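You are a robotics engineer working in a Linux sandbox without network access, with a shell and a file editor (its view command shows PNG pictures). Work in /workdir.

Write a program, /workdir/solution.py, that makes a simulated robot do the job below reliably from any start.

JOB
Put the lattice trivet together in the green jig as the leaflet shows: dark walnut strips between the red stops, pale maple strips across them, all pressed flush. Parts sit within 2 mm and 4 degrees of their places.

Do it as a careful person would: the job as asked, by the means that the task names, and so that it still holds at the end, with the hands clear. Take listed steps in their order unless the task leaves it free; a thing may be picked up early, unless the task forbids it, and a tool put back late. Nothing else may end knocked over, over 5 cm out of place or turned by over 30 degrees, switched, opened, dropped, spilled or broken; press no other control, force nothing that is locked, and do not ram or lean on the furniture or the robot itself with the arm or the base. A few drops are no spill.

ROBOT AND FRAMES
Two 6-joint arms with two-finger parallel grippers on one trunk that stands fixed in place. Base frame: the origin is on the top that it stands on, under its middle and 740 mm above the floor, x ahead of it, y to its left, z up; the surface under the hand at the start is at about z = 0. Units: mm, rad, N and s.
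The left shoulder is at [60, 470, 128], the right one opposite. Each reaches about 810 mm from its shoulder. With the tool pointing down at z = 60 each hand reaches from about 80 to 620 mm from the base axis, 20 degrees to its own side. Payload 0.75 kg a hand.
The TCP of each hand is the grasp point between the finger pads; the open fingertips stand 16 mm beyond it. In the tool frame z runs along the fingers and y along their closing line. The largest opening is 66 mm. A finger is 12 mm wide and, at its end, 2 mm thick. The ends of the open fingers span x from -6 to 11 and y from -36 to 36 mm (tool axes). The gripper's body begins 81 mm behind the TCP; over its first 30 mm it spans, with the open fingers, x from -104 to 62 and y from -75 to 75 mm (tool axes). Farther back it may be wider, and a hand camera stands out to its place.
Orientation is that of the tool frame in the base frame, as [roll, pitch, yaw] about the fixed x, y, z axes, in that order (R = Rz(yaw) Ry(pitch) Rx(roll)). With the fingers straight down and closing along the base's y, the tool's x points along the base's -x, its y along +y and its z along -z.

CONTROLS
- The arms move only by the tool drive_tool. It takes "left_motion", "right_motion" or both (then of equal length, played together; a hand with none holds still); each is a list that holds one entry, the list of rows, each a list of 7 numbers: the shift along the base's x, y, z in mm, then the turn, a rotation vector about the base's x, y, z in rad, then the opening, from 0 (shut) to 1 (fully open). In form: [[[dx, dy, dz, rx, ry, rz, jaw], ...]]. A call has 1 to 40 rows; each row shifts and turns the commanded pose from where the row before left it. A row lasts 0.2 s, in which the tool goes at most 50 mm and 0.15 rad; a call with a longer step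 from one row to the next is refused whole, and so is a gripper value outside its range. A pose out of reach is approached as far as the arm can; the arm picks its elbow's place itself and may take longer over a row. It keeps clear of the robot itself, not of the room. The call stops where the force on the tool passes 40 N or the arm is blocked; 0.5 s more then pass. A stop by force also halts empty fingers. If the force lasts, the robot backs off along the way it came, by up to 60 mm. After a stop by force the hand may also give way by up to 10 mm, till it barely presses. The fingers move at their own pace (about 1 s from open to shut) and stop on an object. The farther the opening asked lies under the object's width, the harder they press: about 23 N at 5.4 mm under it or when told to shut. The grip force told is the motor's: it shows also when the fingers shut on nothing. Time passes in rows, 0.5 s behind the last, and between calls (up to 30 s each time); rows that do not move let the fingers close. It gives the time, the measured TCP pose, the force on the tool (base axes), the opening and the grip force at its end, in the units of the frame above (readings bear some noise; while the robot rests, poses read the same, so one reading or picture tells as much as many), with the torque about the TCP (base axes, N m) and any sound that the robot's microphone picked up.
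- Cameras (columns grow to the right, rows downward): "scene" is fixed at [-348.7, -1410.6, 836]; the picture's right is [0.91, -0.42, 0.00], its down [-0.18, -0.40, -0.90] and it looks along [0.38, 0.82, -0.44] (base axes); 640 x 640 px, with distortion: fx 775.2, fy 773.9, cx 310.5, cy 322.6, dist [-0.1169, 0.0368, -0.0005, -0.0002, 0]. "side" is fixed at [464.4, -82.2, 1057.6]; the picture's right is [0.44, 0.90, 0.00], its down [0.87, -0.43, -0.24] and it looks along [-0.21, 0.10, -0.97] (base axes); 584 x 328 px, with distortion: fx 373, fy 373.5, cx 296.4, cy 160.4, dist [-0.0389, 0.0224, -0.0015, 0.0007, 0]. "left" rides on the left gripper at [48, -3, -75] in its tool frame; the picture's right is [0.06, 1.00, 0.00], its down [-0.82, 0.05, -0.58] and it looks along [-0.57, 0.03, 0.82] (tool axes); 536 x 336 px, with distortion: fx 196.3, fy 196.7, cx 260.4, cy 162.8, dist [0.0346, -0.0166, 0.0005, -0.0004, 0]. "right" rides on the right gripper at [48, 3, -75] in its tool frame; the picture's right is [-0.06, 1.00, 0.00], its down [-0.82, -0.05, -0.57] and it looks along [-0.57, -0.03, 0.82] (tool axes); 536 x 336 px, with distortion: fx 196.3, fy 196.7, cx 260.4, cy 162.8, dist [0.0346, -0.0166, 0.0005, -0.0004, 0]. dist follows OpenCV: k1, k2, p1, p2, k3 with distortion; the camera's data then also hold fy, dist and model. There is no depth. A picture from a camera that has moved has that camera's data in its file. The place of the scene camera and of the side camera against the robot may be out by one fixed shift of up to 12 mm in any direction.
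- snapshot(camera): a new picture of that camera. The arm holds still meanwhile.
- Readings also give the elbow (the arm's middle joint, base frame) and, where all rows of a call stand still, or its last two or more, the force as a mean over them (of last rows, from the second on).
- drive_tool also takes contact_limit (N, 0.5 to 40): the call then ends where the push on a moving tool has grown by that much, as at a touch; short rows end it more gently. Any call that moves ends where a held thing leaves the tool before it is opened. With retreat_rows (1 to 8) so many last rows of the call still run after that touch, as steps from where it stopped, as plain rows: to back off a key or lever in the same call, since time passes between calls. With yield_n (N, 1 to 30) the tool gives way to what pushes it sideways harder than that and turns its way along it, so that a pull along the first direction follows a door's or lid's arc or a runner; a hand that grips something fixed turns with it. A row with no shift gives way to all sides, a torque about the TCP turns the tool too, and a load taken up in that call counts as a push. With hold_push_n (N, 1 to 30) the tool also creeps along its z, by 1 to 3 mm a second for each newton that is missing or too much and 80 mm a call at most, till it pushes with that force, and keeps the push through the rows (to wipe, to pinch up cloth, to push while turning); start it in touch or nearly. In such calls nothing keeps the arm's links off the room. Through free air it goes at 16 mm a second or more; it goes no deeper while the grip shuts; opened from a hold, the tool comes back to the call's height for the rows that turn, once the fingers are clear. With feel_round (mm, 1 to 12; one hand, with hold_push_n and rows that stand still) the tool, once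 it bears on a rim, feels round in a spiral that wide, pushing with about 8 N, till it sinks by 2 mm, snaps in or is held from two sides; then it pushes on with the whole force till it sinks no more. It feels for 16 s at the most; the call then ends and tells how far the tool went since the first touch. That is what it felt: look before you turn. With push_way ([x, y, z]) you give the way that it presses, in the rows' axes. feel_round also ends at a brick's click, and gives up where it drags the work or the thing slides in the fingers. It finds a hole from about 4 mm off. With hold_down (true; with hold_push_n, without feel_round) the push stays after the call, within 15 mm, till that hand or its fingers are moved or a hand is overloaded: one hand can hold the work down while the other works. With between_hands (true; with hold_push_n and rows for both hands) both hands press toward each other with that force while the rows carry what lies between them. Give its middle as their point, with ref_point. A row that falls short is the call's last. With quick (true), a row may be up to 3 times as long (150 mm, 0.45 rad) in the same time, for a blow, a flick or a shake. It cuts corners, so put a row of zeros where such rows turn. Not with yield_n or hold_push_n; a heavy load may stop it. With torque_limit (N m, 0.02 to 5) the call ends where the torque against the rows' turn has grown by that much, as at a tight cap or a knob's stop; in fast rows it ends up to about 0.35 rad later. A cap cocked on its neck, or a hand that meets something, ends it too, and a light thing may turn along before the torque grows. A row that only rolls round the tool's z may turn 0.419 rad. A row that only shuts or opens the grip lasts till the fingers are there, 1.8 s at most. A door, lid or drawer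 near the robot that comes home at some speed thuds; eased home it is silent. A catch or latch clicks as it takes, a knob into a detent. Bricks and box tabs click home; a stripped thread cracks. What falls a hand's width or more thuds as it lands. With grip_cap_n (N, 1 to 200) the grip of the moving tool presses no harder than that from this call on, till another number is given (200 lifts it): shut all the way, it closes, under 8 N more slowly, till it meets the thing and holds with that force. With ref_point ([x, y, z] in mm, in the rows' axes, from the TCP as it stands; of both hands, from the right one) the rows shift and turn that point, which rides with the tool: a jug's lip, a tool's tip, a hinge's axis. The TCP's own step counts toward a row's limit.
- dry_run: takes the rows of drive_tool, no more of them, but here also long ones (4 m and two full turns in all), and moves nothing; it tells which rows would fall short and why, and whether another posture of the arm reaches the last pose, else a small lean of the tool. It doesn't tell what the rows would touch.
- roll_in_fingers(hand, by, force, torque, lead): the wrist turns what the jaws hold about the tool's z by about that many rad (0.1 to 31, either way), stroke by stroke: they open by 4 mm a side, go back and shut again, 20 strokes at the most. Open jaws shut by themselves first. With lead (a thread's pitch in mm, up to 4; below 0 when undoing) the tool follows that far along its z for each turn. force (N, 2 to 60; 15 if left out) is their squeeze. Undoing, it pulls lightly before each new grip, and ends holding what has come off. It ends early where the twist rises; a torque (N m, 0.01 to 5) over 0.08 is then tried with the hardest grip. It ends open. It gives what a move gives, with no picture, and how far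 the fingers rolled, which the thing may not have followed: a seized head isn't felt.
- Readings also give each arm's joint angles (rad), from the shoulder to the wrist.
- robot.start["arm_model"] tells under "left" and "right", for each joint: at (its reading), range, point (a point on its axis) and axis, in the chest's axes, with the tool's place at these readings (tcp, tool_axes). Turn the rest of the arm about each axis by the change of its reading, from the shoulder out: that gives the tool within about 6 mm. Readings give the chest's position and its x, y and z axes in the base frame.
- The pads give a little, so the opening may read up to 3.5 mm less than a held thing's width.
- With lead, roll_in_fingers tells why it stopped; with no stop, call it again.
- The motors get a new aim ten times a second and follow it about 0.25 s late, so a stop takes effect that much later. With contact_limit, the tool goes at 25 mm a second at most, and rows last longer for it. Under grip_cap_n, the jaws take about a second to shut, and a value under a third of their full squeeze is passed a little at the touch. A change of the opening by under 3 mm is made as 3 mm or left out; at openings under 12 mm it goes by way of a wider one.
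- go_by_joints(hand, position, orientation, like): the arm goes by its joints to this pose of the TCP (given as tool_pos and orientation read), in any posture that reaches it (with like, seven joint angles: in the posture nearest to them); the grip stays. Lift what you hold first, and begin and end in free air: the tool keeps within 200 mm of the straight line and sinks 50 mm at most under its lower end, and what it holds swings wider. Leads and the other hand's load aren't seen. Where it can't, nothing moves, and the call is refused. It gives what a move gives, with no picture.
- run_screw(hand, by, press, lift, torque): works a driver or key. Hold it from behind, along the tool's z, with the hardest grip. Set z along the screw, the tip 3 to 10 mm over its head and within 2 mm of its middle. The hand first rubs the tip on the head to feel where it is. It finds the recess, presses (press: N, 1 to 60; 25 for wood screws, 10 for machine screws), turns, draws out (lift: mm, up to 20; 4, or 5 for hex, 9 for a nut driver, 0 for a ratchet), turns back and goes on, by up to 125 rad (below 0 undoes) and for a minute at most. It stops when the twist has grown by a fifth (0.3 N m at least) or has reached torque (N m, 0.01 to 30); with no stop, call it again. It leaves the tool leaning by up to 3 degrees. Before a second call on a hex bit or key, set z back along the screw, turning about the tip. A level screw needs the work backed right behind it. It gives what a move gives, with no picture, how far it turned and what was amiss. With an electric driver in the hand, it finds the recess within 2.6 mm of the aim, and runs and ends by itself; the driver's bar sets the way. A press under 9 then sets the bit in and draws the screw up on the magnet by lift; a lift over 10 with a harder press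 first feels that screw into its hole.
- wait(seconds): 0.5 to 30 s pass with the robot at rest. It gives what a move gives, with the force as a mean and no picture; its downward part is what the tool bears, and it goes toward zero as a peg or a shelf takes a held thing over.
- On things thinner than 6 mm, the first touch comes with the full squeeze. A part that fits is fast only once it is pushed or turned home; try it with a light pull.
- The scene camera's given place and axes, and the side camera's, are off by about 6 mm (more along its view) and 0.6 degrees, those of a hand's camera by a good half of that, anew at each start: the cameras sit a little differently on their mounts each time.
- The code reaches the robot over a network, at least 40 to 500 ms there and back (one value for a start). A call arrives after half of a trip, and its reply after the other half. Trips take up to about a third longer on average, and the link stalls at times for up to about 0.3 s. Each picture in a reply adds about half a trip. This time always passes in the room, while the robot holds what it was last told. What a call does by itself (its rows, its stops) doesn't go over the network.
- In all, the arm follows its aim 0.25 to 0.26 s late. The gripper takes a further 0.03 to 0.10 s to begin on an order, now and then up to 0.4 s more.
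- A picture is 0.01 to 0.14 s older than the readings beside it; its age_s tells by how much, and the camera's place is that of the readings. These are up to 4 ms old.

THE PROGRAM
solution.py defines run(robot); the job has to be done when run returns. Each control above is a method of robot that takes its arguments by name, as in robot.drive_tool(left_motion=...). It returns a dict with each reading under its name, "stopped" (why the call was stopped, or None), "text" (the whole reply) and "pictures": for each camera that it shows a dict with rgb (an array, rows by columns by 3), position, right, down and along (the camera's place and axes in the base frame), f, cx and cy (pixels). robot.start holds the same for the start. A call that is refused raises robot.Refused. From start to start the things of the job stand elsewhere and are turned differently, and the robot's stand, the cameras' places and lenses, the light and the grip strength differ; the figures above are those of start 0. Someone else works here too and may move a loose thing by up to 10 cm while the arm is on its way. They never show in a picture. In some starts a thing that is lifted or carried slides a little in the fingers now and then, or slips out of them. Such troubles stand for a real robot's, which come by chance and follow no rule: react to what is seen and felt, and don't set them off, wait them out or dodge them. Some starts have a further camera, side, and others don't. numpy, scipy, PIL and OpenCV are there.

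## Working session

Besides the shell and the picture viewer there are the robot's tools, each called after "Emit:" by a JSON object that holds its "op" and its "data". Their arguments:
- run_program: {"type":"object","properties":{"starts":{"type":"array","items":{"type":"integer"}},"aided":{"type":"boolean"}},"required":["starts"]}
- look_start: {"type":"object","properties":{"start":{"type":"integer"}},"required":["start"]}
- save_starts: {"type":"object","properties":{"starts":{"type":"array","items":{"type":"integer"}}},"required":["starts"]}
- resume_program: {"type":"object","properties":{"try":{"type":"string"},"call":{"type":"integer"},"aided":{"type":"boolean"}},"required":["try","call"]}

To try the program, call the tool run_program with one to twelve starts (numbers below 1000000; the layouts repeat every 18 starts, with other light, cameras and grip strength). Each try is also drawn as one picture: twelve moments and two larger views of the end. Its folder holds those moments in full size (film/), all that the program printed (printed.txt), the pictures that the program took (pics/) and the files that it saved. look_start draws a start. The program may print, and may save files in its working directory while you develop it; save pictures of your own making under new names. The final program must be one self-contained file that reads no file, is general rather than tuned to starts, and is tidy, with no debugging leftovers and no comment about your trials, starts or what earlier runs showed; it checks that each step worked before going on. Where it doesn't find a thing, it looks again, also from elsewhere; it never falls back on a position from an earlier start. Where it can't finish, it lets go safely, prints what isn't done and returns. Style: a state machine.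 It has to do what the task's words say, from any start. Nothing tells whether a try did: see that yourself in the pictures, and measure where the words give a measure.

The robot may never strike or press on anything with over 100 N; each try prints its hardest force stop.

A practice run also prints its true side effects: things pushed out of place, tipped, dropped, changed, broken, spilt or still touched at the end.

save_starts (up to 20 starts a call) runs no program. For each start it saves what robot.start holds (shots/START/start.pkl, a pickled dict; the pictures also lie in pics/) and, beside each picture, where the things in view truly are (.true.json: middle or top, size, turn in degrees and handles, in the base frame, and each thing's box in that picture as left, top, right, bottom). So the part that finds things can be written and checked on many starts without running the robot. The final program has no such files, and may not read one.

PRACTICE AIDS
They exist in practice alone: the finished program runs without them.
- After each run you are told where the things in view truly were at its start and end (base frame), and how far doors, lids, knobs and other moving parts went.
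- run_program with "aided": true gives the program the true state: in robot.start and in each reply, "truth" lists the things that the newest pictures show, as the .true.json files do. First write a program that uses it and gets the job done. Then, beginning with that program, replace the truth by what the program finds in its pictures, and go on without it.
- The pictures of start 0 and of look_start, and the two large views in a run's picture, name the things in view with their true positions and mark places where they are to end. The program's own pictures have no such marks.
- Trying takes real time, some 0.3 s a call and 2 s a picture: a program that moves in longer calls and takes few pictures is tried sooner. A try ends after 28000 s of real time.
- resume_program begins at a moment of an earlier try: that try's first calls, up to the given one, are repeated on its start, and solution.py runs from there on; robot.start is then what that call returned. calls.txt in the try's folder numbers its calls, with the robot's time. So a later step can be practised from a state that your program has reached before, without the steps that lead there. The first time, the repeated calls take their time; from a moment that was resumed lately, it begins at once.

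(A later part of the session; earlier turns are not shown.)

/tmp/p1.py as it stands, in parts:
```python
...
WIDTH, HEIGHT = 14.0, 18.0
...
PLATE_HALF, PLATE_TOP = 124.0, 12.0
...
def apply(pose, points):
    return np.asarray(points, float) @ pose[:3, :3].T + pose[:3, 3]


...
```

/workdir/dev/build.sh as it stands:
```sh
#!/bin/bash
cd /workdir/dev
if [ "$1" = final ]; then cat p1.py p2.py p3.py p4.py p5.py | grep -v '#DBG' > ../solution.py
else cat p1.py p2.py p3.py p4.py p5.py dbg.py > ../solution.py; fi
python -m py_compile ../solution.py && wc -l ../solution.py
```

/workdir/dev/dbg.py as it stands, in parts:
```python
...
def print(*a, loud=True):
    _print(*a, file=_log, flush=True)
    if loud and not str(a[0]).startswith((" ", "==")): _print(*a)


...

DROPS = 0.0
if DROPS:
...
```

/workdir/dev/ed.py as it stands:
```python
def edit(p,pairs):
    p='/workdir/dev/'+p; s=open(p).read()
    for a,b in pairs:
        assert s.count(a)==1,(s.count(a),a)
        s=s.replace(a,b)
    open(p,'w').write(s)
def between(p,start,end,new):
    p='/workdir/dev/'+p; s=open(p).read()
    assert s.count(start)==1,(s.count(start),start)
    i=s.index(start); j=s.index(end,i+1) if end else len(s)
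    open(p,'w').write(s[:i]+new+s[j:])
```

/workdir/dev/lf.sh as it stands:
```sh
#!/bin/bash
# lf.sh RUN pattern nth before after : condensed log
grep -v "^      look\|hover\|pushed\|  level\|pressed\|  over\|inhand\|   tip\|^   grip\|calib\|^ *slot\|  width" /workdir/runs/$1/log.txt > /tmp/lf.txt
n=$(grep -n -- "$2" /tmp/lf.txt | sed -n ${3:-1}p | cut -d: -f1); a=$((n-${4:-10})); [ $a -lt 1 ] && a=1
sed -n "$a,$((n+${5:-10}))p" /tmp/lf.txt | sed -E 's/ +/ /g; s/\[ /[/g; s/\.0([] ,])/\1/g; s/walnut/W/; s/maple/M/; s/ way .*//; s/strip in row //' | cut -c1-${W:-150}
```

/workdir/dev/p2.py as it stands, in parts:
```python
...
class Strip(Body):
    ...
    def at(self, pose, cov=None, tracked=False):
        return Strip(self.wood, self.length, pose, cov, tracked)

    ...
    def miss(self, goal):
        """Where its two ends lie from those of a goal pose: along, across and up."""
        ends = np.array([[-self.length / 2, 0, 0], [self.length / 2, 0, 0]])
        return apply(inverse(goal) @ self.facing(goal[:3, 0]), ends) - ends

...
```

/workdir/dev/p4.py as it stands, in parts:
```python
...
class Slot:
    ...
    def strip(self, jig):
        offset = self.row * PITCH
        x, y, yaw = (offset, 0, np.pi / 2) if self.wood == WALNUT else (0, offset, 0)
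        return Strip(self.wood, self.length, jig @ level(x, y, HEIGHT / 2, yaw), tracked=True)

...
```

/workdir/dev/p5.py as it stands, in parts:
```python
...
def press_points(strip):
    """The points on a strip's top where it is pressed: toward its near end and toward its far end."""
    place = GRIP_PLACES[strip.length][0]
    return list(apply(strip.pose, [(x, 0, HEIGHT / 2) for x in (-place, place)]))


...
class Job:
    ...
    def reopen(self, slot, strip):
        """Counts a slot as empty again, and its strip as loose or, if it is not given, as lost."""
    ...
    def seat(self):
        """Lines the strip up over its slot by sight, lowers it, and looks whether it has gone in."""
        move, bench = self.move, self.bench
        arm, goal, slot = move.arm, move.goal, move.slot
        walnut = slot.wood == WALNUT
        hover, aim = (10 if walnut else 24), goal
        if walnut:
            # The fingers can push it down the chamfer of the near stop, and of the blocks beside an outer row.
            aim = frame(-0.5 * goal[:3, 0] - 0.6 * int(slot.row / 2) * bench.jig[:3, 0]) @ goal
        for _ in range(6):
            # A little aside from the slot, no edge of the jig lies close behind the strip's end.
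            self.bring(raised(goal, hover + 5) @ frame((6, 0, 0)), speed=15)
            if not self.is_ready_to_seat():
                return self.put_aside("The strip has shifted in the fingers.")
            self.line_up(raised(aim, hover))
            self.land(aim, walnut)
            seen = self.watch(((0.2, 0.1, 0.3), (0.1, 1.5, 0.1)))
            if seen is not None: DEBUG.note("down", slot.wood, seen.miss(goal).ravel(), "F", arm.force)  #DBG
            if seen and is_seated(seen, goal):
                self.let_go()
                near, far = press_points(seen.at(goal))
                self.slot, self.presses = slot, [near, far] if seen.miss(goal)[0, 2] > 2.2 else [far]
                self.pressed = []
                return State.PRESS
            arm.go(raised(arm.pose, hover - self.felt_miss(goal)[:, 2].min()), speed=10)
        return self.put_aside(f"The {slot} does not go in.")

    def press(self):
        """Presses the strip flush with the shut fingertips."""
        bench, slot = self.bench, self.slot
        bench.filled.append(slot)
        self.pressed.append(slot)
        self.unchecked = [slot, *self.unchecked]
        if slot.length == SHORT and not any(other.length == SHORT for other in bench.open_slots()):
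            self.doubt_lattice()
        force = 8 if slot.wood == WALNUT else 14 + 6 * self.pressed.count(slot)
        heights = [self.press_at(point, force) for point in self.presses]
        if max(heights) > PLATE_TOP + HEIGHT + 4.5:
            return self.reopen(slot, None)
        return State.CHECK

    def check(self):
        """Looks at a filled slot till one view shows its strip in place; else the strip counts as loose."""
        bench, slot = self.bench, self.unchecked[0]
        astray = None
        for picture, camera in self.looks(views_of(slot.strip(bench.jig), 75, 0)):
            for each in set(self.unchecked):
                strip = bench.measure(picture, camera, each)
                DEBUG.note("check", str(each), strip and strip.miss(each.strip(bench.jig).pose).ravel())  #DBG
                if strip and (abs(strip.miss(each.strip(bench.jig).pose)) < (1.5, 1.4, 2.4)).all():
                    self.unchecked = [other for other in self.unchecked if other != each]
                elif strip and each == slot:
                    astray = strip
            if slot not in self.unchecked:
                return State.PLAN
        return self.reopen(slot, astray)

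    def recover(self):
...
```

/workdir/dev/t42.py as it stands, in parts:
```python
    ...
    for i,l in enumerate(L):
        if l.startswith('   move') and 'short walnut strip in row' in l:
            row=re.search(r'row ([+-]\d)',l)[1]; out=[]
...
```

```bash
cd /workdir; grep -v "look\|inhand" runs/027_start109/log.txt > /tmp/l.txt; n=$(grep -n "move.*short walnut strip in row +2" /tmp/l.txt | head -1 | cut -d: -f1); sed -n "$n,$((n+90))p" /tmp/l.txt | grep -v "slot3+0\|slot3[-+]1\|slot3-2\|check long\|row -2\|^   grip\|== PLAN" | sed -E 's/ +/ /g; s/\[ /[/g; s/\.0([] ,])/\1/g; s/walnut/W/; s/maple/M/; s/ way .*//; s/strip in row //' | cut -c1-140 | head -64
```

```text
 move left 12 short W +2 [425.9 342.2 7.2] 11.4 [456.1 -19.5 21. ] -89.6 [-23.8 0. 13.5] roll 0
== GRIP t=408.9 pic=54
 grip W 124 [426.7 343.5 8. ] 11.3 sup 0.89 126 roll 0 like 0.97 [1, 1] truth 124 [428, 343, 9] 11 tilt 0 [0, 18]
 grip W 124 [426.4 343.5 8.3] 11.3 sup 0.91 126 roll 0 like 0.94 [1, 1] truth 124 [428, 343, 9] 11 tilt 0 [0, 18]
 width 13.3 [-1.2 -0. -0.7 -0. 0. -0.2]
== CARRY t=421.8 pic=56
 held W 124 [452.9 180.5 67.6] -89.9 sup 0.93 106 roll 0 like 0 [1, 1] truth 124 [454, 181, 69] -91 tilt 0 [59, 78]
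== SEAT t=434.7 pic=57
 held W 124 [456.1 -24.6 29.1] -89.9 sup 0.96 100 roll 0 like 0 [1, 1] truth 124 [455, -24, 30] -90 tilt 0 [21, 39]
 hover [0.7 -0.2 0.1 0.7 -0.1 -0. ]
 level 0 [1.4 1.4 3.6 1.4 1. 4.1] F [-1.6 -0.1 3.2]
 pushed [-0.2 1.3 -0.7 -0.2 0.7 -1.6] F [-6.1 6.6 4. ]
 held W 124 [456.6 -19.5 20.1] -89.9 sup 0.86 77 roll 0 like 0 [0, 1] truth 124 [456, -19, 21] -90 tilt 0 [12, 30]
 down 3 [-0. 0.9 -1.3 -0. 0.1 -0.5] F [-6.1 6.6 4. ]
== PRESS t=447.2 pic=59
 over [-0.1 0. -1.9]
 pressed [-3.7 1.9 -0.4] F [-4.7 -4.4 8.4]
 pressed [-6. 2.1 -1.4] F [-0.5 0.6 11.8]
== CHECK t=466.9 pic=60
 slot3+2 W 124 [457.5 -19.7 22.8] 90.7 sup 1 33 roll 0 like 0.66 [0, 0] truth 124 [458, -20, 21] -90 tilt 0 [12, 30]
 check short W +2 [-0.2 -1.7 1.6 -0.2 -1.1 2. ]
 slot3+2 W 124 [456.1 -19.5 21. ] 90.4 sup 0 0 roll 0 like 0 [0, 0] truth 124 [458, -20, 21] -90 tilt 0 [12, 30]
 slot3+2 W 124 [456.1 -19.5 21. ] 90.4 sup 0 0 roll 0 like 0 [0, 0] truth 124 [458, -20, 21] -90 tilt 0 [12, 30]
 check short W +2 None
== CHECK t=478.2 pic=62
 slot3+2 W 124 [459.2 -19.9 20.9] 90.4 sup 1 72 roll 0 like 0.9 [0, 1] truth 124 [458, -20, 21] -90 tilt 0 [12, 30]
 check short W +2 [-0.3 -3.1 -0.1 -0.3 -3.2 -0.2]
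 slot3+2 W 124 [456. -19.6 19.9] 90.4 sup 0.51 12 roll 0 like 0 [0, 0] truth 124 [458, -20, 21] -90 tilt 0 [12, 30]
 slot3+2 W 124 [456.2 -20.5 21.3] 90.4 sup 0.44 11 roll 0 like 0 [0, 0] truth 124 [458, -20, 21] -90 tilt 0 [12, 30]
 check short W +2 None
 slot3+2 W 124 [459.2 -19.2 20.6] 90.4 sup 1 62 roll 0 like 0.86 [1, 0] truth 124 [458, -20, 21] -90 tilt 0 [12, 30]
 check short W +2 [0.3 -3.2 -0.9 0.3 -3.2 0.2]
 slot3+2 W 124 [457.6 -19.6 23.9] 90.6 sup 0.84 60 roll 0 like 0.68 [1, 0] truth 124 [458, -20, 21] -90 tilt 0 [12, 30]
 check short W +2 [-0. -1.7 2.6 -0. -1.4 3.3]
The short W +2 is not in its place.
== PRESS t=514.7 pic=66
 over [0.8 -0. -1.5]
 pressed [-1. 0.2 -2.2] F [-5.7 -6.1 6.6]
 pressed [-4. 0.2 -3.2] F [-5.3 -6.6 9.8]
 over [0.5 0.9 -0.4]
 pressed [-1.1 -0.1 -2.5] F [4.8 4.5 9.3]
 pressed [-1.2 -0. -2.6] F [-2.2 -1.8 8.6]
== CHECK t=541.8 pic=68
 slot3+2 W 124 [458.6 -19.9 23.5] 90.7 sup 0.88 47 roll 0 like 0.75 [0, 0] truth 124 [460, -20, 21] -90 tilt 0 [12, 30]
 check short W +2 [-0.4 -2.9 2.3 -0.4 -2.2 2.7]
== CHECK t=544.4 pic=69
 slot3+2 W 124 [460.6 -20. 21.1] 90.4 sup 1 71 roll 0 like 0.87 [0, 1] truth 124 [460, -20, 21] -90 tilt 0 [12, 30]
 check short W +2 [-0.5 -4.5 0.5 -0.5 -4.6 -0.2]
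 slot3+2 W 124 [456.1 -19.7 19.4] 90.5 sup 0.37 24 roll 0 like 0.32 [0, 0] truth 124 [460, -20, 21] -90 tilt 0 [12, 30]
 slot3+2 W 124 [455.5 -20.7 21.6] 90.7 sup 0.59 68 roll 0 like 0.26 [0, 0] truth 124 [460, -20, 21] -90 tilt 0 [12, 30]
 check short W +2 None
 slot3+2 W 124 [458.5 -19.4 20.5] 91 sup 0.49 66 roll 0 like 1 [1, 0] truth 124 [460, -20, 21] -90 tilt 0 [12, 30]
 slot3+2 W 124 [462.8 -29.3 16.2] 91.4 sup 0.78 64 roll 0 like 0.81 [1, 1] truth 124 [460, -20, 21] -90 tilt 0 [12, 30]
 check short W +2 [-9.7 -7.8 -8.3 -9.9 -5.7 -1.3]
 slot3+2 W 124 [458.6 -19.7 24.9] 90.6 sup 0.98 62 roll 0 like 0.71 [1, 0] truth 124 [460, -20, 21] -90 tilt 0 [12, 30]
 check short W +2 [-0.1 -2.7 3.7 -0.1 -2.3 4.2]
The short W +2 is not in its place.
 move right 9.3 short W +2 [458.6 -19.7 24.9] 90.6 [456.1 -19.5 21. ] 90.4 [-23.8 0. 13.5] roll 0
== GRIP t=578.1 pic=73
 grip W 124 [460.9 -20.3 21.1] 90.4 sup 1 126 roll 0 like 0.99 [0, 1] truth 124 [460, -20, 21] -90 tilt 0 [12, 30]
 grip W 124 [460.8 -19.2 20.3] 90.5 sup 1 112 roll 0 like 0.93 [0, 1] truth 124 [460, -20, 21] -90 tilt 0 [12, 30]
 width 13.3 [-0.3 -1. 0.3 -0.2 0.1 -0.1]
== CARRY t=590.7 pic=75
 held W 124 [459.6 -19.6 56.1] 90.9 sup 1 97 roll 0 like 0 [1, 1] truth 124 [459, -21, 57] -90 tilt 1 [47, 67]
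```

```bash
cd /workdir/dev; cat > /tmp/e.py <<'E'
exec(open('/workdir/dev/ed.py').read())
edit('p5.py',[
('''                near, far = press_points(seen.at(goal))
                self.slot, self.presses = slot, [near, far] if seen.miss(goal)[0, 2] > 2.2 else [far]
                self.pressed = []
''','''                # The fingers have pushed the near end down; a maple strip's far end always needs a press.
                proud = seen.miss(goal)[:, 2] > (2.2, 1.2 if walnut else -np.inf)
                self.slot, self.presses, self.pressed = slot, press_points(seen.at(goal))[proud], []
'''),
('''    return list(apply(strip.pose, [(x, 0, HEIGHT / 2) for x in (-place, place)]))
''','''    return apply(strip.pose, [(x, 0, HEIGHT / 2) for x in (-place, place)])
'''),
('''        if max(heights) > PLATE_TOP + HEIGHT + 4.5:
''','''        if max(heights, default=0) > PLATE_TOP + HEIGHT + 4.5:
'''),
('''        astray = None
''','''        astray = []
'''),
('''                    astray = strip
''','''                    astray.append(strip)
'''),
('''        return self.reopen(slot, astray)
''','''        return self.reopen(slot, max(astray, key=lambda strip: strip.shown * strip.support ** 4, default=None))
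'''),
])
E
python /tmp/e.py; ./build.sh; cat > t43.py <<'E'
import re,glob,sys,numpy as np
# lateral slip of the fingertips while pressing
out=[]
for f in sorted(glob.glob('/workdir/runs/02[5-9]_*/log.txt')):
    L=open(f).read().split('\n'); cur=None
    for i,l in enumerate(L):
        if l.startswith('   move'): cur=l[8:45]
        if l.startswith('   pressed') and L[i-1].startswith('   pressed'):
            v=[float(x) for x in re.findall(r'-?\d+\.\d*',l)]
            out.append((np.hypot(*v[:2]),v[2],v[5],f[14:26],cur))
a=np.array([o[:3] for o in out]); print(len(a),np.percentile(a[:,0],[50,90,97,100]).round(1))
for o in sorted(out)[-7:]: print(round(o[0],1),*o[1:])
E
python t43.py
```

```text
1916 ../solution.py
271 [0.9 1.6 2.  6.4]
2.2 1.6 8.3 027_start106 right 6.0 long walnut strip in row +0
2.2 1.1 18.4 026_start50/ right 4.9 long maple strip in row +1 
2.3 -1.6 10.5 027_start104 left 5.2 long walnut strip in row +1 
2.4 1.5 10.2 026_start43/ right 10.3 None [381.1 -12.1  52. ] 0
3.1 -0.9 9.9 027_start106 right 1.7 long walnut strip in row -1
4.0 -3.2 9.8 027_start109 left 12.0 short walnut strip in row +
6.4 -1.4 11.8 027_start109 left 12.0 short walnut strip in row +
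```

```bash
cd /workdir/dev; sed -i 's/^DROPS = 0.0/DROPS = 0.4/' dbg.py; ./build.sh
```

```text
1916 ../solution.py
```

Emit:
{"op": "run_program", "data": {"starts": [201,202,203,205,207,209,212,214], "aided": true}}

```text
start 201: the program ran to its end; ended at 1643 s after 1042 calls; force stops 0; side effects: none; picture: runs/028_start201/film.png
truly, at the start (base frame, mm): long walnut strip middle [366.0, 39.0, 9.0], turned 0.0 degrees; long walnut strip middle [403.0, 137.0, 9.0], turned -1.0 degrees; long walnut strip middle [333.0, 191.0, 9.0], turned 3.0 degrees; short walnut strip middle [393.0, 89.0, 9.0], turned -6.0 degrees; short walnut strip middle [478.0, 258.0, 9.0], turned -1.0 degrees; long maple strip middle [301.0, -275.0, 9.0], turned -11.0 degrees; long maple strip middle [344.0, -386.0, 9.0], turned -2.0 degrees; long maple strip middle [407.0, -451.0, 9.0], turned -12.0 degrees; short maple strip middle [302.0, -347.0, 9.0], turned 2.0 degrees; short maple strip middle [417.0, -584.0, 9.0], turned -143.0 degrees; leaflet middle [622.0, -125.0, 133.0], turned -90.0 degrees; buffing cloth middle [390.0, 415.0, 21.0], its own corners [[401.0, 412.0, 1.0], [413.0, 489.0, 1.0], [317.0, 429.0, 1.0], [355.0, 295.0, 10.0]], 19% lying open
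truly, at the end (base frame, mm): long walnut strip middle [371.0, -120.0, 21.0], turned 90.0 degrees; long walnut strip middle [329.0, -120.0, 21.0], turned -90.0 degrees; long walnut strip middle [413.0, -120.0, 21.0], turned -90.0 degrees; short walnut strip middle [287.0, -120.0, 21.0], turned -90.0 degrees; short walnut strip middle [455.0, -120.0, 21.0], turned -90.0 degrees; long maple strip middle [371.0, -162.0, 21.0], turned 0.0 degrees; long maple strip middle [371.0, -120.0, 21.0], turned 0.0 degrees; long maple strip middle [371.0, -78.0, 21.0], turned 0.0 degrees; short maple strip middle [371.0, -204.0, 21.0], turned 0.0 degrees; short maple strip middle [371.0, -36.0, 21.0], turned 180.0 degrees; buffing cloth middle [390.0, 415.0, 21.0], its own corners [[401.0, 412.0, 1.0], [413.0, 489.0, 1.0], [317.0, 429.0, 1.0], [355.0, 295.0, 10.0]], 19% lying open; cork rubbing block middle [516.0, 760.0, 25.0], turned -70.0 degrees; tread board middle [246.0, -836.0, 9.0], turned -1.0 degrees
CARRY: test drop
The strip no longer lies as it did.
CARRY: test drop
CARRY: test drop
CARRY: test drop
CARRY: test drop
The strip no longer lies as it did.
CARRY: test drop
CARRY: test drop
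CARRY: test drop
The long maple strip in row +0 does not go in.
CARRY: test drop
A fallen strip has been tipped over.
CARRY: test drop
The strip has shifted in the fingers.
CARRY: test drop
All ten strips lie flush in their places.

start 202: the program ran to its end; ended at 1499 s after 1034 calls; force stops 0; side effects: none; picture: runs/028_start202/film.png
truly, at the start (base frame, mm): long walnut strip middle [321.0, -8.0, 9.0], turned 6.0 degrees; long walnut strip middle [352.0, 98.0, 9.0], turned -2.0 degrees; long walnut strip middle [359.0, 131.0, 9.0], turned 0.0 degrees; short walnut strip middle [392.0, 33.0, 9.0], turned 0.0 degrees; short walnut strip middle [245.0, 170.0, 9.0], turned -3.0 degrees; long maple strip middle [308.0, -328.0, 9.0], turned -11.0 degrees; long maple strip middle [394.0, -434.0, 9.0], turned 1.0 degrees; long maple strip middle [391.0, -493.0, 9.0], turned 13.0 degrees; short maple strip middle [392.0, -384.0, 9.0], turned -5.0 degrees; short maple strip middle [362.0, -617.0, 9.0], turned -5.0 degrees; leaflet middle [619.0, -159.0, 133.0], turned -94.0 degrees; buffing cloth middle [390.0, 365.0, 21.0], its own corners [[401.0, 362.0, 1.0], [413.0, 439.0, 1.0], [317.0, 379.0, 1.0], [355.0, 245.0, 10.0]], 19% lying open
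truly, at the end (base frame, mm): long walnut strip middle [329.0, -170.0, 21.0], turned 90.0 degrees; long walnut strip middle [371.0, -170.0, 21.0], turned -90.0 degrees; long walnut strip middle [413.0, -170.0, 21.0], turned -90.0 degrees; short walnut strip middle [287.0, -170.0, 21.0], turned 90.0 degrees; short walnut strip middle [455.0, -170.0, 21.0], turned -90.0 degrees; long maple strip middle [371.0, -212.0, 21.0], turned 0.0 degrees; long maple strip middle [371.0, -170.0, 21.0], turned 0.0 degrees; long maple strip middle [371.0, -128.0, 21.0], turned 0.0 degrees; short maple strip middle [370.0, -86.0, 21.0], turned 0.0 degrees; short maple strip middle [371.0, -254.0, 21.0], turned 0.0 degrees; buffing cloth middle [390.0, 365.0, 21.0], its own corners [[401.0, 362.0, 1.0], [413.0, 439.0, 1.0], [317.0, 379.0, 1.0], [355.0, 245.0, 10.0]], 19% lying open; cork rubbing block middle [516.0, 710.0, 25.0], turned -70.0 degrees; wax pot middle [341.0, 825.0, 27.0], turned -90.0 degrees; tung oil bottle middle [461.0, 830.0, 47.0], turned -90.0 degrees; leaflet middle [619.0, -159.0, 133.0], turned -94.0 degrees
The strip has shifted in the fingers.
CARRY: test drop
CARRY: test drop
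CARRY: test drop
The strip no longer lies as it did.
The strip no longer lies as it did.
The long walnut strip in row +0 does not go in.
The strip no longer lies as it did.
CARRY: test drop
The strip no longer lies as it did.
A fallen strip has been tipped over.
CARRY: the pose is out of reach
The strip is put aside.
CARRY: test drop
CARRY: test drop
CARRY: test drop
The short maple strip in row -2 is not in its place.
The short maple strip in row -2 is not in its place.
The strip no longer lies as it did.
The strip no longer lies as it did.
The strip has shifted in the fingers.
The strip no longer lies as it did.
A fallen strip has been tipped over.
CARRY: stopped in row 8 (right hand): the held thing left the tool; the commanded pose is now the measured one
All ten strips lie flush in their places.

start 203: the program ran to its end; ended at 1915 s after 1034 calls; force stops 0; side effects: none; picture: runs/028_start203/film.png
truly, at the start (base frame, mm): long walnut strip middle [384.0, 206.0, 9.0], turned 177.0 degrees; long walnut strip middle [360.0, 293.0, 9.0], turned 1.0 degrees; long walnut strip middle [428.0, 348.0, 9.0], turned 0.0 degrees; short walnut strip middle [334.0, 257.0, 9.0], turned -4.0 degrees; short walnut strip middle [433.0, 434.0, 9.0], turned 10.0 degrees; long maple strip middle [367.0, -134.0, 9.0], turned 0.0 degrees; long maple strip middle [381.0, -220.0, 9.0], turned -4.0 degrees; long maple strip middle [348.0, -301.0, 9.0], turned -4.0 degrees; short maple strip middle [457.0, -181.0, 9.0], turned 0.0 degrees; short maple strip middle [363.0, -406.0, 9.0], turned -24.0 degrees; leaflet middle [627.0, 73.0, 133.0], turned -91.0 degrees
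truly, at the end (base frame, mm): long walnut strip middle [329.0, 30.0, 21.0], turned 90.0 degrees; long walnut strip middle [413.0, 30.0, 21.0], turned -90.0 degrees; long walnut strip middle [371.0, 30.0, 21.0], turned -90.0 degrees; short walnut strip middle [287.0, 30.0, 21.0], turned -90.0 degrees; short walnut strip middle [455.0, 30.0, 21.0], turned -90.0 degrees; long maple strip middle [371.0, -12.0, 21.0], turned 0.0 degrees; long maple strip middle [371.0, 30.0, 21.0], turned 0.0 degrees; long maple strip middle [371.0, 72.0, 21.0], turned -180.0 degrees; short maple strip middle [371.0, -54.0, 21.0], turned 0.0 degrees; short maple strip middle [370.0, 115.0, 21.0], turned -180.0 degrees; buffing cloth middle [390.0, 565.0, 21.0], its own corners [[401.0, 562.0, 1.0], [413.0, 639.0, 1.0], [317.0, 579.0, 1.0], [355.0, 445.0, 10.0]], 19% lying open; tread board middle [246.0, -686.0, 9.0], turned -1.0 degrees; leg board middle [301.0, -855.0, 60.0], turned -92.0 degrees
CARRY: test drop
CARRY: test drop
A fallen strip has been tipped over.
A fallen strip has been tipped over.
CARRY: test drop
CARRY: test drop
CARRY: stopped in row 8 (left hand): the held thing left the tool; the commanded pose is now the measured one
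CARRY: stopped in row 7 (left hand): the held thing left the tool; the commanded pose is now the measured one
CARRY: test drop
CARRY: stopped in row 8 (left hand): the held thing left the tool; the commanded pose is now the measured one
CARRY: test drop
A fallen strip has been tipped over.
CARRY: stopped in row 8 (left hand): the held thing left the tool; the commanded pose is now the measured one
CARRY: stopped in row 21 (left hand): the held thing left the tool; the commanded pose is now the measured one
All ten strips lie flush in their places.

start 205: the program ran to its end; ended at 1925 s after 1089 calls; force stops 0; side effects: none; picture: runs/028_start205/film.png
truly, at the start (base frame, mm): long walnut strip middle [358.0, 201.0, 9.0], turned -4.0 degrees; long walnut strip middle [321.0, 298.0, 9.0], turned -1.0 degrees; long walnut strip middle [360.0, 341.0, 9.0], turned 2.0 degrees; short walnut strip middle [322.0, 261.0, 9.0], turned -1.0 degrees; short walnut strip middle [278.0, 398.0, 9.0], turned -17.0 degrees; long maple strip middle [330.0, -136.0, 9.0], turned 3.0 degrees; long maple strip middle [371.0, -235.0, 9.0], turned 2.0 degrees; long maple strip middle [359.0, -271.0, 9.0], turned 0.0 degrees; short maple strip middle [284.0, -185.0, 9.0], turned 4.0 degrees; short maple strip middle [386.0, -364.0, 9.0], turned -120.0 degrees; leaflet middle [630.0, 20.0, 133.0], turned -89.0 degrees; buffing cloth middle [390.0, 565.0, 21.0], its own corners [[401.0, 562.0, 1.0], [413.0, 639.0, 1.0], [316.0, 579.0, 1.0], [355.0, 445.0, 10.0]], 19% lying open
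truly, at the end (base frame, mm): long walnut strip middle [413.0, 31.0, 21.0], turned -90.0 degrees; long walnut strip middle [329.0, 31.0, 21.0], turned -90.0 degrees; long walnut strip middle [371.0, 31.0, 21.0], turned -90.0 degrees; short walnut strip middle [287.0, 30.0, 21.0], turned -90.0 degrees; short walnut strip middle [455.0, 30.0, 21.0], turned -90.0 degrees; long maple strip middle [371.0, -12.0, 21.0], turned 0.0 degrees; long maple strip middle [371.0, 30.0, 21.0], turned 0.0 degrees; long maple strip middle [371.0, 72.0, 21.0], turned -180.0 degrees; short maple strip middle [371.0, -54.0, 21.0], turned 0.0 degrees; short maple strip middle [371.0, 115.0, 21.0], turned 0.0 degrees; buffing cloth middle [390.0, 565.0, 21.0], its own corners [[401.0, 562.0, 1.0], [413.0, 639.0, 1.0], [316.0, 579.0, 1.0], [355.0, 445.0, 10.0]], 19% lying open; tread board middle [246.0, -686.0, 9.0], turned 0.0 degrees; leg board middle [301.0, -855.0, 60.0], turned -92.0 degrees
CARRY: test drop
A fallen strip has been tipped over.
A fallen strip has been tipped over.
The strip no longer lies as it did.
The strip no longer lies as it did.
CARRY: the pose is out of reach
No strip for the next slot is in sight and in reach.
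No strip for the next slot is in sight and in reach.
A fallen strip has been tipped over.
CARRY: test drop
The strip no longer lies as it did.
The strip no longer lies as it did.
The fingers did not close on the strip as they should.
A fallen strip has been tipped over.
CARRY: test drop
CARRY: test drop
CARRY: test drop
CARRY: test drop
The long maple strip in row +0 is not in its place.
The long maple strip in row +0 is not in its place.
The long maple strip in row +0 is not in its place.
A fallen strip has been tipped over.
A fallen strip has been tipped over.
All ten strips lie flush in their places.

start 207: the program ran to its end; ended at 1402 s after 856 calls; force stops 0; side effects: none; picture: runs/028_start207/film.png
truly, at the start (base frame, mm): long walnut strip middle [359.0, 95.0, 9.0], turned -7.0 degrees; long walnut strip middle [290.0, 196.0, 9.0], turned -3.0 degrees; long walnut strip middle [346.0, 243.0, 9.0], turned 0.0 degrees; short walnut strip middle [335.0, 144.0, 9.0], turned 2.0 degrees; short walnut strip middle [425.0, 294.0, 9.0], turned 16.0 degrees; long maple strip middle [270.0, -217.0, 9.0], turned 0.0 degrees; long maple strip middle [342.0, -317.0, 9.0], turned -3.0 degrees; long maple strip middle [256.0, -397.0, 9.0], turned -4.0 degrees; short maple strip middle [349.0, -275.0, 9.0], turned -1.0 degrees; short maple strip middle [354.0, -471.0, 9.0], turned -167.0 degrees; leaflet middle [580.0, -114.0, 133.0], turned -89.0 degrees; buffing cloth middle [340.0, 465.0, 21.0], its own corners [[351.0, 462.0, 1.0], [363.0, 539.0, 1.0], [267.0, 479.0, 1.0], [305.0, 345.0, 10.0]], 19% lying open
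truly, at the end (base frame, mm): long walnut strip middle [363.0, -70.0, 21.0], turned -90.0 degrees; long walnut strip middle [279.0, -70.0, 21.0], turned -90.0 degrees; long walnut strip middle [321.0, -70.0, 21.0], turned -90.0 degrees; short walnut strip middle [237.0, -70.0, 21.0], turned -90.0 degrees; short walnut strip middle [405.0, -70.0, 21.0], turned -90.0 degrees; long maple strip middle [321.0, -112.0, 21.0], turned 0.0 degrees; long maple strip middle [321.0, -70.0, 21.0], turned 0.0 degrees; long maple strip middle [321.0, -28.0, 21.0], turned 0.0 degrees; short maple strip middle [321.0, -154.0, 21.0], turned 0.0 degrees; short maple strip middle [225.0, 168.0, 9.0], turned 85.0 degrees; buffing cloth middle [340.0, 465.0, 21.0], its own corners [[351.0, 462.0, 1.0], [363.0, 539.0, 1.0], [267.0, 479.0, 1.0], [305.0, 345.0, 10.0]], 19% lying open; tread board middle [196.0, -786.0, 9.0], turned -1.0 degrees
The strip no longer lies as it did.
CARRY: test drop
CARRY: test drop
CARRY: test drop
A fallen strip has been tipped over.
The fingers did not close on the strip as they should.
CARRY: test drop
CARRY: test drop
A fallen strip has been tipped over.
CARRY: test drop
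The strip no longer lies as it did.
The strip no longer lies as it did.
The fingers did not close on the strip as they should.
The fingers did not close on the strip as they should.
The fingers did not close on the strip as they should.
GRIP: stopped in row 2 (left hand): the held thing left the tool; the commanded pose is now the measured one
The fingers did not close on the strip as they should.
A fallen strip has been tipped over.
Not done: the long maple strip in row +0.
Not done: the long maple strip in row -1.
Not done: the long maple strip in row +1.
Not done: the short maple strip in row -2.
Not done: the short maple strip in row +2.

start 209: the program ran to its end; ended at 544 s after 297 calls; force stops 0; side effects: none; picture: runs/028_start209/film.png
truly, at the start (base frame, mm): long walnut strip middle [298.0, 96.0, 9.0], turned -173.0 degrees; long walnut strip middle [286.0, 191.0, 9.0], turned 178.0 degrees; long walnut strip middle [363.0, 234.0, 9.0], turned 177.0 degrees; short walnut strip middle [296.0, 146.0, 9.0], turned 4.0 degrees; short walnut strip middle [391.0, 315.0, 9.0], turned 17.0 degrees; long maple strip middle [321.0, -236.0, 9.0], turned 0.0 degrees; long maple strip middle [212.0, -336.0, 9.0], turned 1.0 degrees; long maple strip middle [268.0, -405.0, 9.0], turned -17.0 degrees; short maple strip middle [228.0, -277.0, 9.0], turned 5.0 degrees; short maple strip middle [408.0, -511.0, 9.0], turned 152.0 degrees; leaflet middle [567.0, -61.0, 133.0], turned -89.0 degrees; buffing cloth middle [340.0, 465.0, 21.0], its own corners [[351.0, 462.0, 1.0], [363.0, 539.0, 1.0], [266.0, 479.0, 1.0], [305.0, 345.0, 10.0]], 19% lying open
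truly, at the end (base frame, mm): long walnut strip middle [148.0, 46.0, 9.0], turned 90.0 degrees; long walnut strip middle [279.0, -70.0, 21.0], turned 90.0 degrees; long walnut strip middle [321.0, -70.0, 23.0], turned 90.0 degrees; short walnut strip middle [296.0, 144.0, 9.0], turned 5.0 degrees; short walnut strip middle [391.0, 315.0, 9.0], turned 17.0 degrees; long maple strip middle [321.0, -236.0, 9.0], turned 0.0 degrees; long maple strip middle [212.0, -336.0, 9.0], turned 1.0 degrees; long maple strip middle [268.0, -405.0, 9.0], turned -17.0 degrees; short maple strip middle [228.0, -277.0, 9.0], turned 5.0 degrees; short maple strip middle [408.0, -511.0, 9.0], turned 152.0 degrees; buffing cloth middle [340.0, 465.0, 21.0], its own corners [[351.0, 462.0, 1.0], [363.0, 539.0, 1.0], [266.0, 479.0, 1.0], [305.0, 345.0, 10.0]], 19% lying open; tread board middle [196.0, -786.0, 9.0], turned 0.0 degrees
CARRY: test drop
The strip no longer lies as it did.
The long walnut strip in row +0 is not in its place.
The strip no longer lies as it did.
The strip no longer lies as it did.
CARRY: test drop
SET_ASIDE: the arm fell short of its aim
RECOVER: the arm fell short of its aim
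RECOVER: the arm fell short of its aim
RECOVER: the arm fell short of its aim
RECOVER: the arm fell short of its aim
RECOVER: the arm fell short of its aim
RECOVER: the arm fell short of its aim
RECOVER: the arm fell short of its aim
RECOVER: the arm fell short of its aim
RECOVER: the arm fell short of its aim
Not done: the long walnut strip in row +1.
Not done: the short walnut strip in row -2.
Not done: the short walnut strip in row +2.
Not done: the long maple strip in row +0.
Not done: the long maple strip in row -1.
Not done: the long maple strip in row +1.
Not done: the short maple strip in row -2.
Not done: the short maple strip in row +2.

start 212: the program ran to its end; ended at 1757 s after 925 calls; force stops 0; side effects: none; picture: runs/028_start212/film.png
truly, at the start (base frame, mm): long walnut strip middle [195.0, 92.0, 9.0], turned 2.0 degrees; long walnut strip middle [342.0, 182.0, 9.0], turned -3.0 degrees; long walnut strip middle [289.0, 221.0, 9.0], turned 0.0 degrees; short walnut strip middle [222.0, 137.0, 9.0], turned -8.0 degrees; short walnut strip middle [250.0, 300.0, 9.0], turned 162.0 degrees; long maple strip middle [311.0, -228.0, 9.0], turned 0.0 degrees; long maple strip middle [232.0, -335.0, 9.0], turned -1.0 degrees; long maple strip middle [328.0, -403.0, 9.0], turned -2.0 degrees; short maple strip middle [317.0, -300.0, 9.0], turned 3.0 degrees; short maple strip middle [231.0, -520.0, 9.0], turned 77.0 degrees; leaflet middle [563.0, -172.0, 133.0], turned -89.0 degrees; buffing cloth middle [340.0, 465.0, 21.0], its own corners [[351.0, 462.0, 1.0], [363.0, 539.0, 1.0], [266.0, 479.0, 1.0], [305.0, 345.0, 10.0]], 19% lying open
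truly, at the end (base frame, mm): long walnut strip middle [321.0, -69.0, 21.0], turned -90.0 degrees; long walnut strip middle [363.0, -69.0, 21.0], turned -90.0 degrees; long walnut strip middle [279.0, -70.0, 21.0], turned -90.0 degrees; short walnut strip middle [237.0, -70.0, 21.0], turned -90.0 degrees; short walnut strip middle [405.0, -70.0, 21.0], turned 90.0 degrees; long maple strip middle [321.0, -70.0, 21.0], turned 0.0 degrees; long maple strip middle [321.0, -28.0, 21.0], turned 0.0 degrees; long maple strip middle [321.0, -112.0, 21.0], turned 0.0 degrees; short maple strip middle [321.0, -154.0, 21.0], turned 0.0 degrees; short maple strip middle [320.0, 15.0, 21.0], turned -180.0 degrees; buffing cloth middle [340.0, 465.0, 21.0], its own corners [[351.0, 462.0, 1.0], [363.0, 539.0, 1.0], [266.0, 479.0, 1.0], [305.0, 345.0, 10.0]], 19% lying open; leaflet middle [563.0, -172.0, 133.0], turned -89.0 degrees; tread board middle [196.0, -786.0, 9.0], turned 0.0 degrees; cork rubbing block middle [466.0, 810.0, 25.0], turned -70.0 degrees
CARRY: test drop
CARRY: test drop
CARRY: test drop
The fingers did not close on the strip as they should.
A fallen strip has been tipped over.
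The strip no longer lies as it did.
CARRY: test drop
CARRY: test drop
The strip no longer lies as it did.
CARRY: test drop
CARRY: test drop
A strip has been pushed clear of the plate.
A strip has been pushed clear of the plate.
CARRY: test drop
CARRY: test drop
A fallen strip has been tipped over.
A fallen strip has been tipped over.
All ten strips lie flush in their places.

start 214: the program ran to its end; ended at 2493 s after 1097 calls; force stops 0; side effects: none; picture: runs/028_start214/film.png
truly, at the start (base frame, mm): long walnut strip middle [317.0, 37.0, 9.0], turned 8.0 degrees; long walnut strip middle [380.0, 133.0, 9.0], turned 3.0 degrees; long walnut strip middle [355.0, 185.0, 9.0], turned -3.0 degrees; short walnut strip middle [292.0, 87.0, 9.0], turned 2.0 degrees; short walnut strip middle [284.0, 255.0, 9.0], turned 15.0 degrees; long maple strip middle [348.0, -288.0, 9.0], turned 1.0 degrees; long maple strip middle [475.0, -381.0, 9.0], turned 2.0 degrees; long maple strip middle [348.0, -434.0, 9.0], turned 11.0 degrees; short maple strip middle [303.0, -336.0, 9.0], turned -2.0 degrees; short maple strip middle [486.0, -545.0, 9.0], turned 7.0 degrees; leaflet middle [623.0, -54.0, 133.0], turned -92.0 degrees; buffing cloth middle [390.0, 415.0, 21.0], its own corners [[401.0, 412.0, 1.0], [413.0, 489.0, 1.0], [316.0, 429.0, 1.0], [355.0, 295.0, 10.0]], 19% lying open
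truly, at the end (base frame, mm): long walnut strip middle [329.0, -120.0, 21.0], turned 90.0 degrees; long walnut strip middle [371.0, -120.0, 21.0], turned -90.0 degrees; long walnut strip middle [413.0, -120.0, 21.0], turned -90.0 degrees; short walnut strip middle [455.0, -120.0, 21.0], turned -90.0 degrees; short walnut strip middle [287.0, -120.0, 21.0], turned -90.0 degrees; long maple strip middle [371.0, -162.0, 21.0], turned 0.0 degrees; long maple strip middle [475.0, -381.0, 9.0], turned 2.0 degrees; long maple strip middle [374.0, -285.0, 9.0], turned 0.0 degrees; short maple strip middle [303.0, -336.0, 9.0], turned -2.0 degrees; short maple strip middle [486.0, -545.0, 9.0], turned 7.0 degrees; buffing cloth middle [390.0, 415.0, 21.0], its own corners [[401.0, 412.0, 1.0], [413.0, 489.0, 1.0], [316.0, 429.0, 1.0], [355.0, 295.0, 10.0]], 19% lying open; cork rubbing block middle [516.0, 760.0, 25.0], turned -70.0 degrees; tread board middle [246.0, -836.0, 9.0], turned 0.0 degrees
CARRY: test drop
CARRY: test drop
A fallen strip has been tipped over.
The strip has shifted in the fingers.
CARRY: test drop
No strip for the next slot is in sight and in reach.
CARRY: test drop
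The strip no longer lies as it did.
The long maple strip in row +0 is not in its place.
The strip no longer lies as it did.
GRIP: stopped in row 1 (right hand): the held thing left the tool; the commanded pose is now the measured one
The long maple strip in row +0 is not in its place.
The fingers did not close on the strip as they should.
GRIP: something is in the way
The fingers did not close on the strip as they should.
The fingers did not close on the strip as they should.
The strip has shifted in the fingers.
Giving up.
Not done: the long maple strip in row +0.
Not done: the long maple strip in row -1.
Not done: the long maple strip in row +1.
Not done: the short maple strip in row -2.
Not done: the short maple strip in row +2.
```

```bash
cd /workdir; W=200 dev/lf.sh 028_start209 "SET_ASIDE: " 1 12 16; tail -32 runs/028_start209/calls.txt | tr '\n' ';' | cut -c1-700
```

```text
 check long W -1 [0. -0.4 -1.7 0. -0. -0.4]
 check long W +0 [-0.1 0.4 2.3 -0.2 0.5 -0.8]
== PLAN t=490.6 pic=59
== SURVEY t=490.6 pic=59
 spot W 208 [301. 160.9 6.6] 4.5 sup 0.9 173 roll -1 like 0.95 [1, 1] truth 208 [299, 163, 7] -176 tilt 90 [0, 14]
== PLAN t=498.2 pic=60
 move left 12.5 None [301. 160.9 6.6] 4.5 [162.7 48.5 11.3] -90.2 [-92. 0. 15.5] roll -1
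== GRIP t=498.2 pic=60
 grip W 208 [300.4 160.6 8. ] 4.5 sup 0.94 139 roll -1 like 0.96 [1, 1] truth 208 [299, 163, 7] -176 tilt 90 [0, 14]
 grip W 208 [302.7 162. 6.5] 4.6 sup 0.93 160 roll -1 like 0.93 [1, 1] truth 208 [299, 163, 7] -176 tilt 90 [0, 14]
== CARRY t=508.8 pic=62
== SET_ASIDE t=519.4 pic=62
SET_ASIDE: the arm fell short of its aim
== RECOVER t=532 pic=62
 RECOVER left 27.3 [126.3 140.2 21.3] [1.2 2.8 -2.7]
RECOVER: the arm fell short of its aim
== RECOVER t=534 pic=62
 RECOVER left 27.3 [126.1 139.8 21.5] [1.5 2.4 -2.9]
RECOVER: the arm fell short of its aim
== RECOVER t=535.1 pic=62
 RECOVER left 27.3 [126. 139.5 21.8] [1.3 1.5 -3.1]
RECOVER: the arm fell short of its aim
== RECOVER t=536.2 pic=62
 RECOVER left 27.3 [125.8 139.4 21.8] [1.4 1.3 -3.1]
RECOVER: the arm fell short of its aim
== RECOVER t=537.4 pic=62
 RECOVER left 27.3 [125.8 139.4 22. ] [1. 1.3 -1.6]
RECOVER: the arm fell short of its aim
== RECOVER t=538.4 pic=62
266 508.8 s drive_tool;267 511.1 s drive_tool;268 517.1 s drive_tool;269 519.4 s drive_tool;270 524.1 s drive_tool;271 526.0 s drive_tool;272 527.0 s drive_tool;273 528.3 s drive_tool;274 529.6 s drive_tool;275 530.9 s drive_tool;276 532.0 s drive_tool;277 532.9 s drive_tool;278 533.1 s dry_run;279 534.0 s drive_tool;280 534.2 s dry_run;281 535.1 s drive_tool;282 535.3 s dry_run;283 536.2 s drive_tool;284 536.3 s dry_run;285 537.4 s drive_tool;286 537.5 s dry_run;287 538.4 s drive_tool;288 538.6 s dry_run;289 539.5 s drive_tool;290 539.6 s dry_run;291 540.5 s drive_tool;292 540.7 s dry_run;293 541.6 s drive_tool;294 541.8 s dry_run;295 542.7 s drive_tool;296 542.8 s dry_run;297 543.7 s drive
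```

View /workdir/runs/028_start209/film.png

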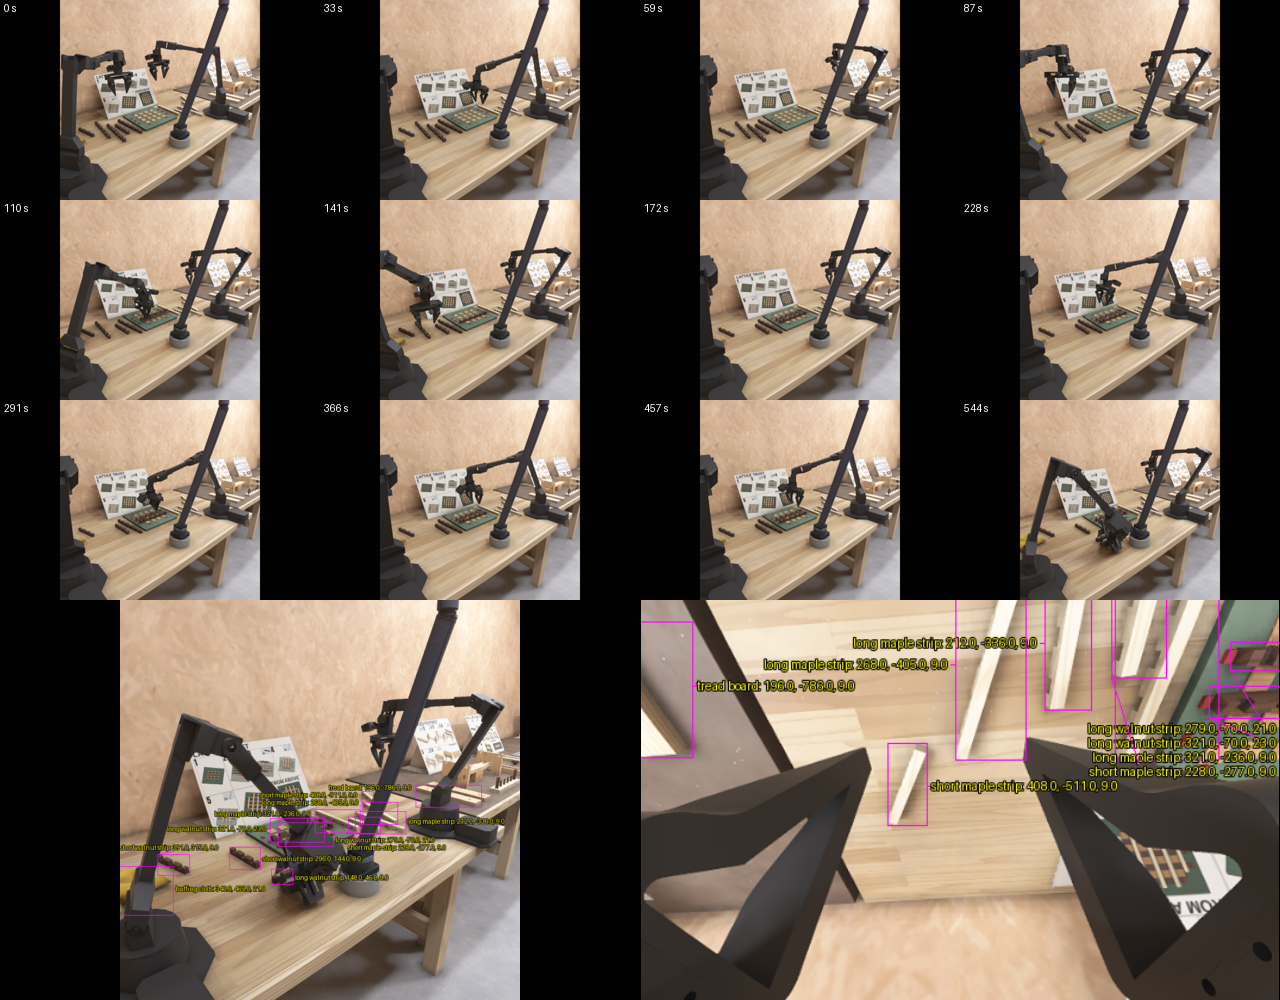

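```bash
cd /workdir; cat > solution.py <<'E'
def run(robot):
    def show(tag, r):
        t = r["text"]
        print(tag, "|", " ".join(l for l in t.split("\n") if not l.startswith(("right_", "chest", "left_ft", "left_finger", "left_width", "left_elbow")))[:520])
    show("start", robot.start)
    up = [[0, 0, 2, 0, 0, 0, 0.42]] * 2 + [[0, 0, 10, 0, 0, 0, 0.42]] * 5
    show("dry up", robot.dry_run(left_motion=[up]))
    show("up", robot.drive_tool(left_motion=[up]))
    away = [[0, 10, 5, 0, 0, 0, 0.42]] * 4
    show("dry away", robot.dry_run(left_motion=[away]))
    show("away", robot.drive_tool(left_motion=[away]))
    show("up", robot.drive_tool(left_motion=[up]))
E
```

```text
(no output)
```

Emit:
{"op": "resume_program", "data": {"try": "028_start209", "call": 277, "aided": true}}

```text
start 209: the program ran to its end; ended at 539 s after 5 calls; force stops 0; side effects: none; picture: runs/029_start209/film.png
truly, at the start (base frame, mm): long walnut strip middle [298.0, 96.0, 9.0], turned -173.0 degrees; long walnut strip middle [286.0, 191.0, 9.0], turned 178.0 degrees; long walnut strip middle [363.0, 234.0, 9.0], turned 177.0 degrees; short walnut strip middle [296.0, 146.0, 9.0], turned 4.0 degrees; short walnut strip middle [391.0, 315.0, 9.0], turned 17.0 degrees; long maple strip middle [321.0, -236.0, 9.0], turned 0.0 degrees; long maple strip middle [212.0, -336.0, 9.0], turned 1.0 degrees; long maple strip middle [268.0, -405.0, 9.0], turned -17.0 degrees; short maple strip middle [228.0, -277.0, 9.0], turned 5.0 degrees; short maple strip middle [408.0, -511.0, 9.0], turned 152.0 degrees; leaflet middle [567.0, -61.0, 133.0], turned -89.0 degrees; buffing cloth middle [340.0, 465.0, 21.0], its own corners [[351.0, 462.0, 1.0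], [363.0, 539.0, 1.0], [266.0, 479.0, 1.0], [305.0, 345.0, 10.0]], 19% lying open
truly, at the end (base frame, mm): long walnut strip middle [148.0, 46.0, 9.0], turned 90.0 degrees; long walnut strip middle [279.0, -70.0, 21.0], turned 90.0 degrees; long walnut strip middle [321.0, -70.0, 23.0], turned 90.0 degrees; short walnut strip middle [296.0, 144.0, 9.0], turned 5.0 degrees; short walnut strip middle [391.0, 315.0, 9.0], turned 17.0 degrees; long maple strip middle [321.0, -236.0, 9.0], turned 0.0 degrees; long maple strip middle [212.0, -336.0, 9.0], turned 1.0 degrees; long maple strip middle [268.0, -405.0, 9.0], turned -17.0 degrees; short maple strip middle [228.0, -277.0, 9.0], turned 5.0 degrees; short maple strip middle [408.0, -511.0, 9.0], turned 152.0 degrees; buffing cloth middle [340.0, 465.0, 21.0], its own corners [[351.0, 462.0, 1.0], [363.0, 539.0, 1.0], [266.0, 479.0, 1.0], [305.0, 345.0, 10.0]], 19% lying open; tread board middle [196.0, -786.0, 9.0], turned 0.0 degrees
start | time: 532.9 left_tool_pos: [131.0, 145.5, 22.8] left_orientation: [2.182, -0.031, 1.607] left_mean force: [1.53, 2.02, -2.13] left_joint angles: [1.841, 0.4, 0.0, 2.119, -0.953, 1.255, 0.911] left joints allow a turn about the tool's z of: [0.0, -2.094]
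dry up | every row is in reach
up | time: 535.2 left_tool_pos: [130.2, 145.4, 74.6] left_orientation: [2.18, -0.037, 1.606] left_joint angles: [1.843, 0.265, 0.0, 2.096, -0.918, 1.353, 0.775] left joints allow a turn about the tool's z of: [3.84, -2.269]
dry away | every row is in reach
away | time: 536.8 left_tool_pos: [129.6, 180.1, 98.6] left_orientation: [2.183, -0.023, 1.609] left_joint angles: [1.874, 0.12, 0.0, 2.206, -0.894, 1.386, 0.775] left joints allow a turn about the tool's z of: [3.84, -2.269]
up | time: 538.9 left_tool_pos: [130.1, 183.3, 150.0] left_orientation: [2.176, -0.033, 1.613] left_joint angles: [1.876, 0.003, 0.0, 2.147, -0.874, 1.508, 0.632] left joints allow a turn about the tool's z of: [3.665, -2.443]
```

```bash
cd /workdir; cat > solution.py <<'E'
def run(robot):
    def show(tag, r):
        t = r["text"]
        print(tag, r["stopped"], "|", " ".join(l for l in t.split("\n") if not l.startswith(("right_", "chest", "left_ft", "left_finger", "left_width", "left_elbow", "left_joint", "left_mean")))[:420])
    toward = [[0, -4, 0, 0, 0, 0, 0.42]] * 10
    show("dry", robot.dry_run(left_motion=[toward]))
    r = robot.drive_tool(left_motion=[toward]); show("toward", r); print(sorted(r))
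    up = [[0, 0, 10, 0, 0, 0, 0.42]] * 6
    show("dry up", robot.dry_run(left_motion=[up]))
    show("up", robot.drive_tool(left_motion=[up]))
E
```

```text
(no output)
```

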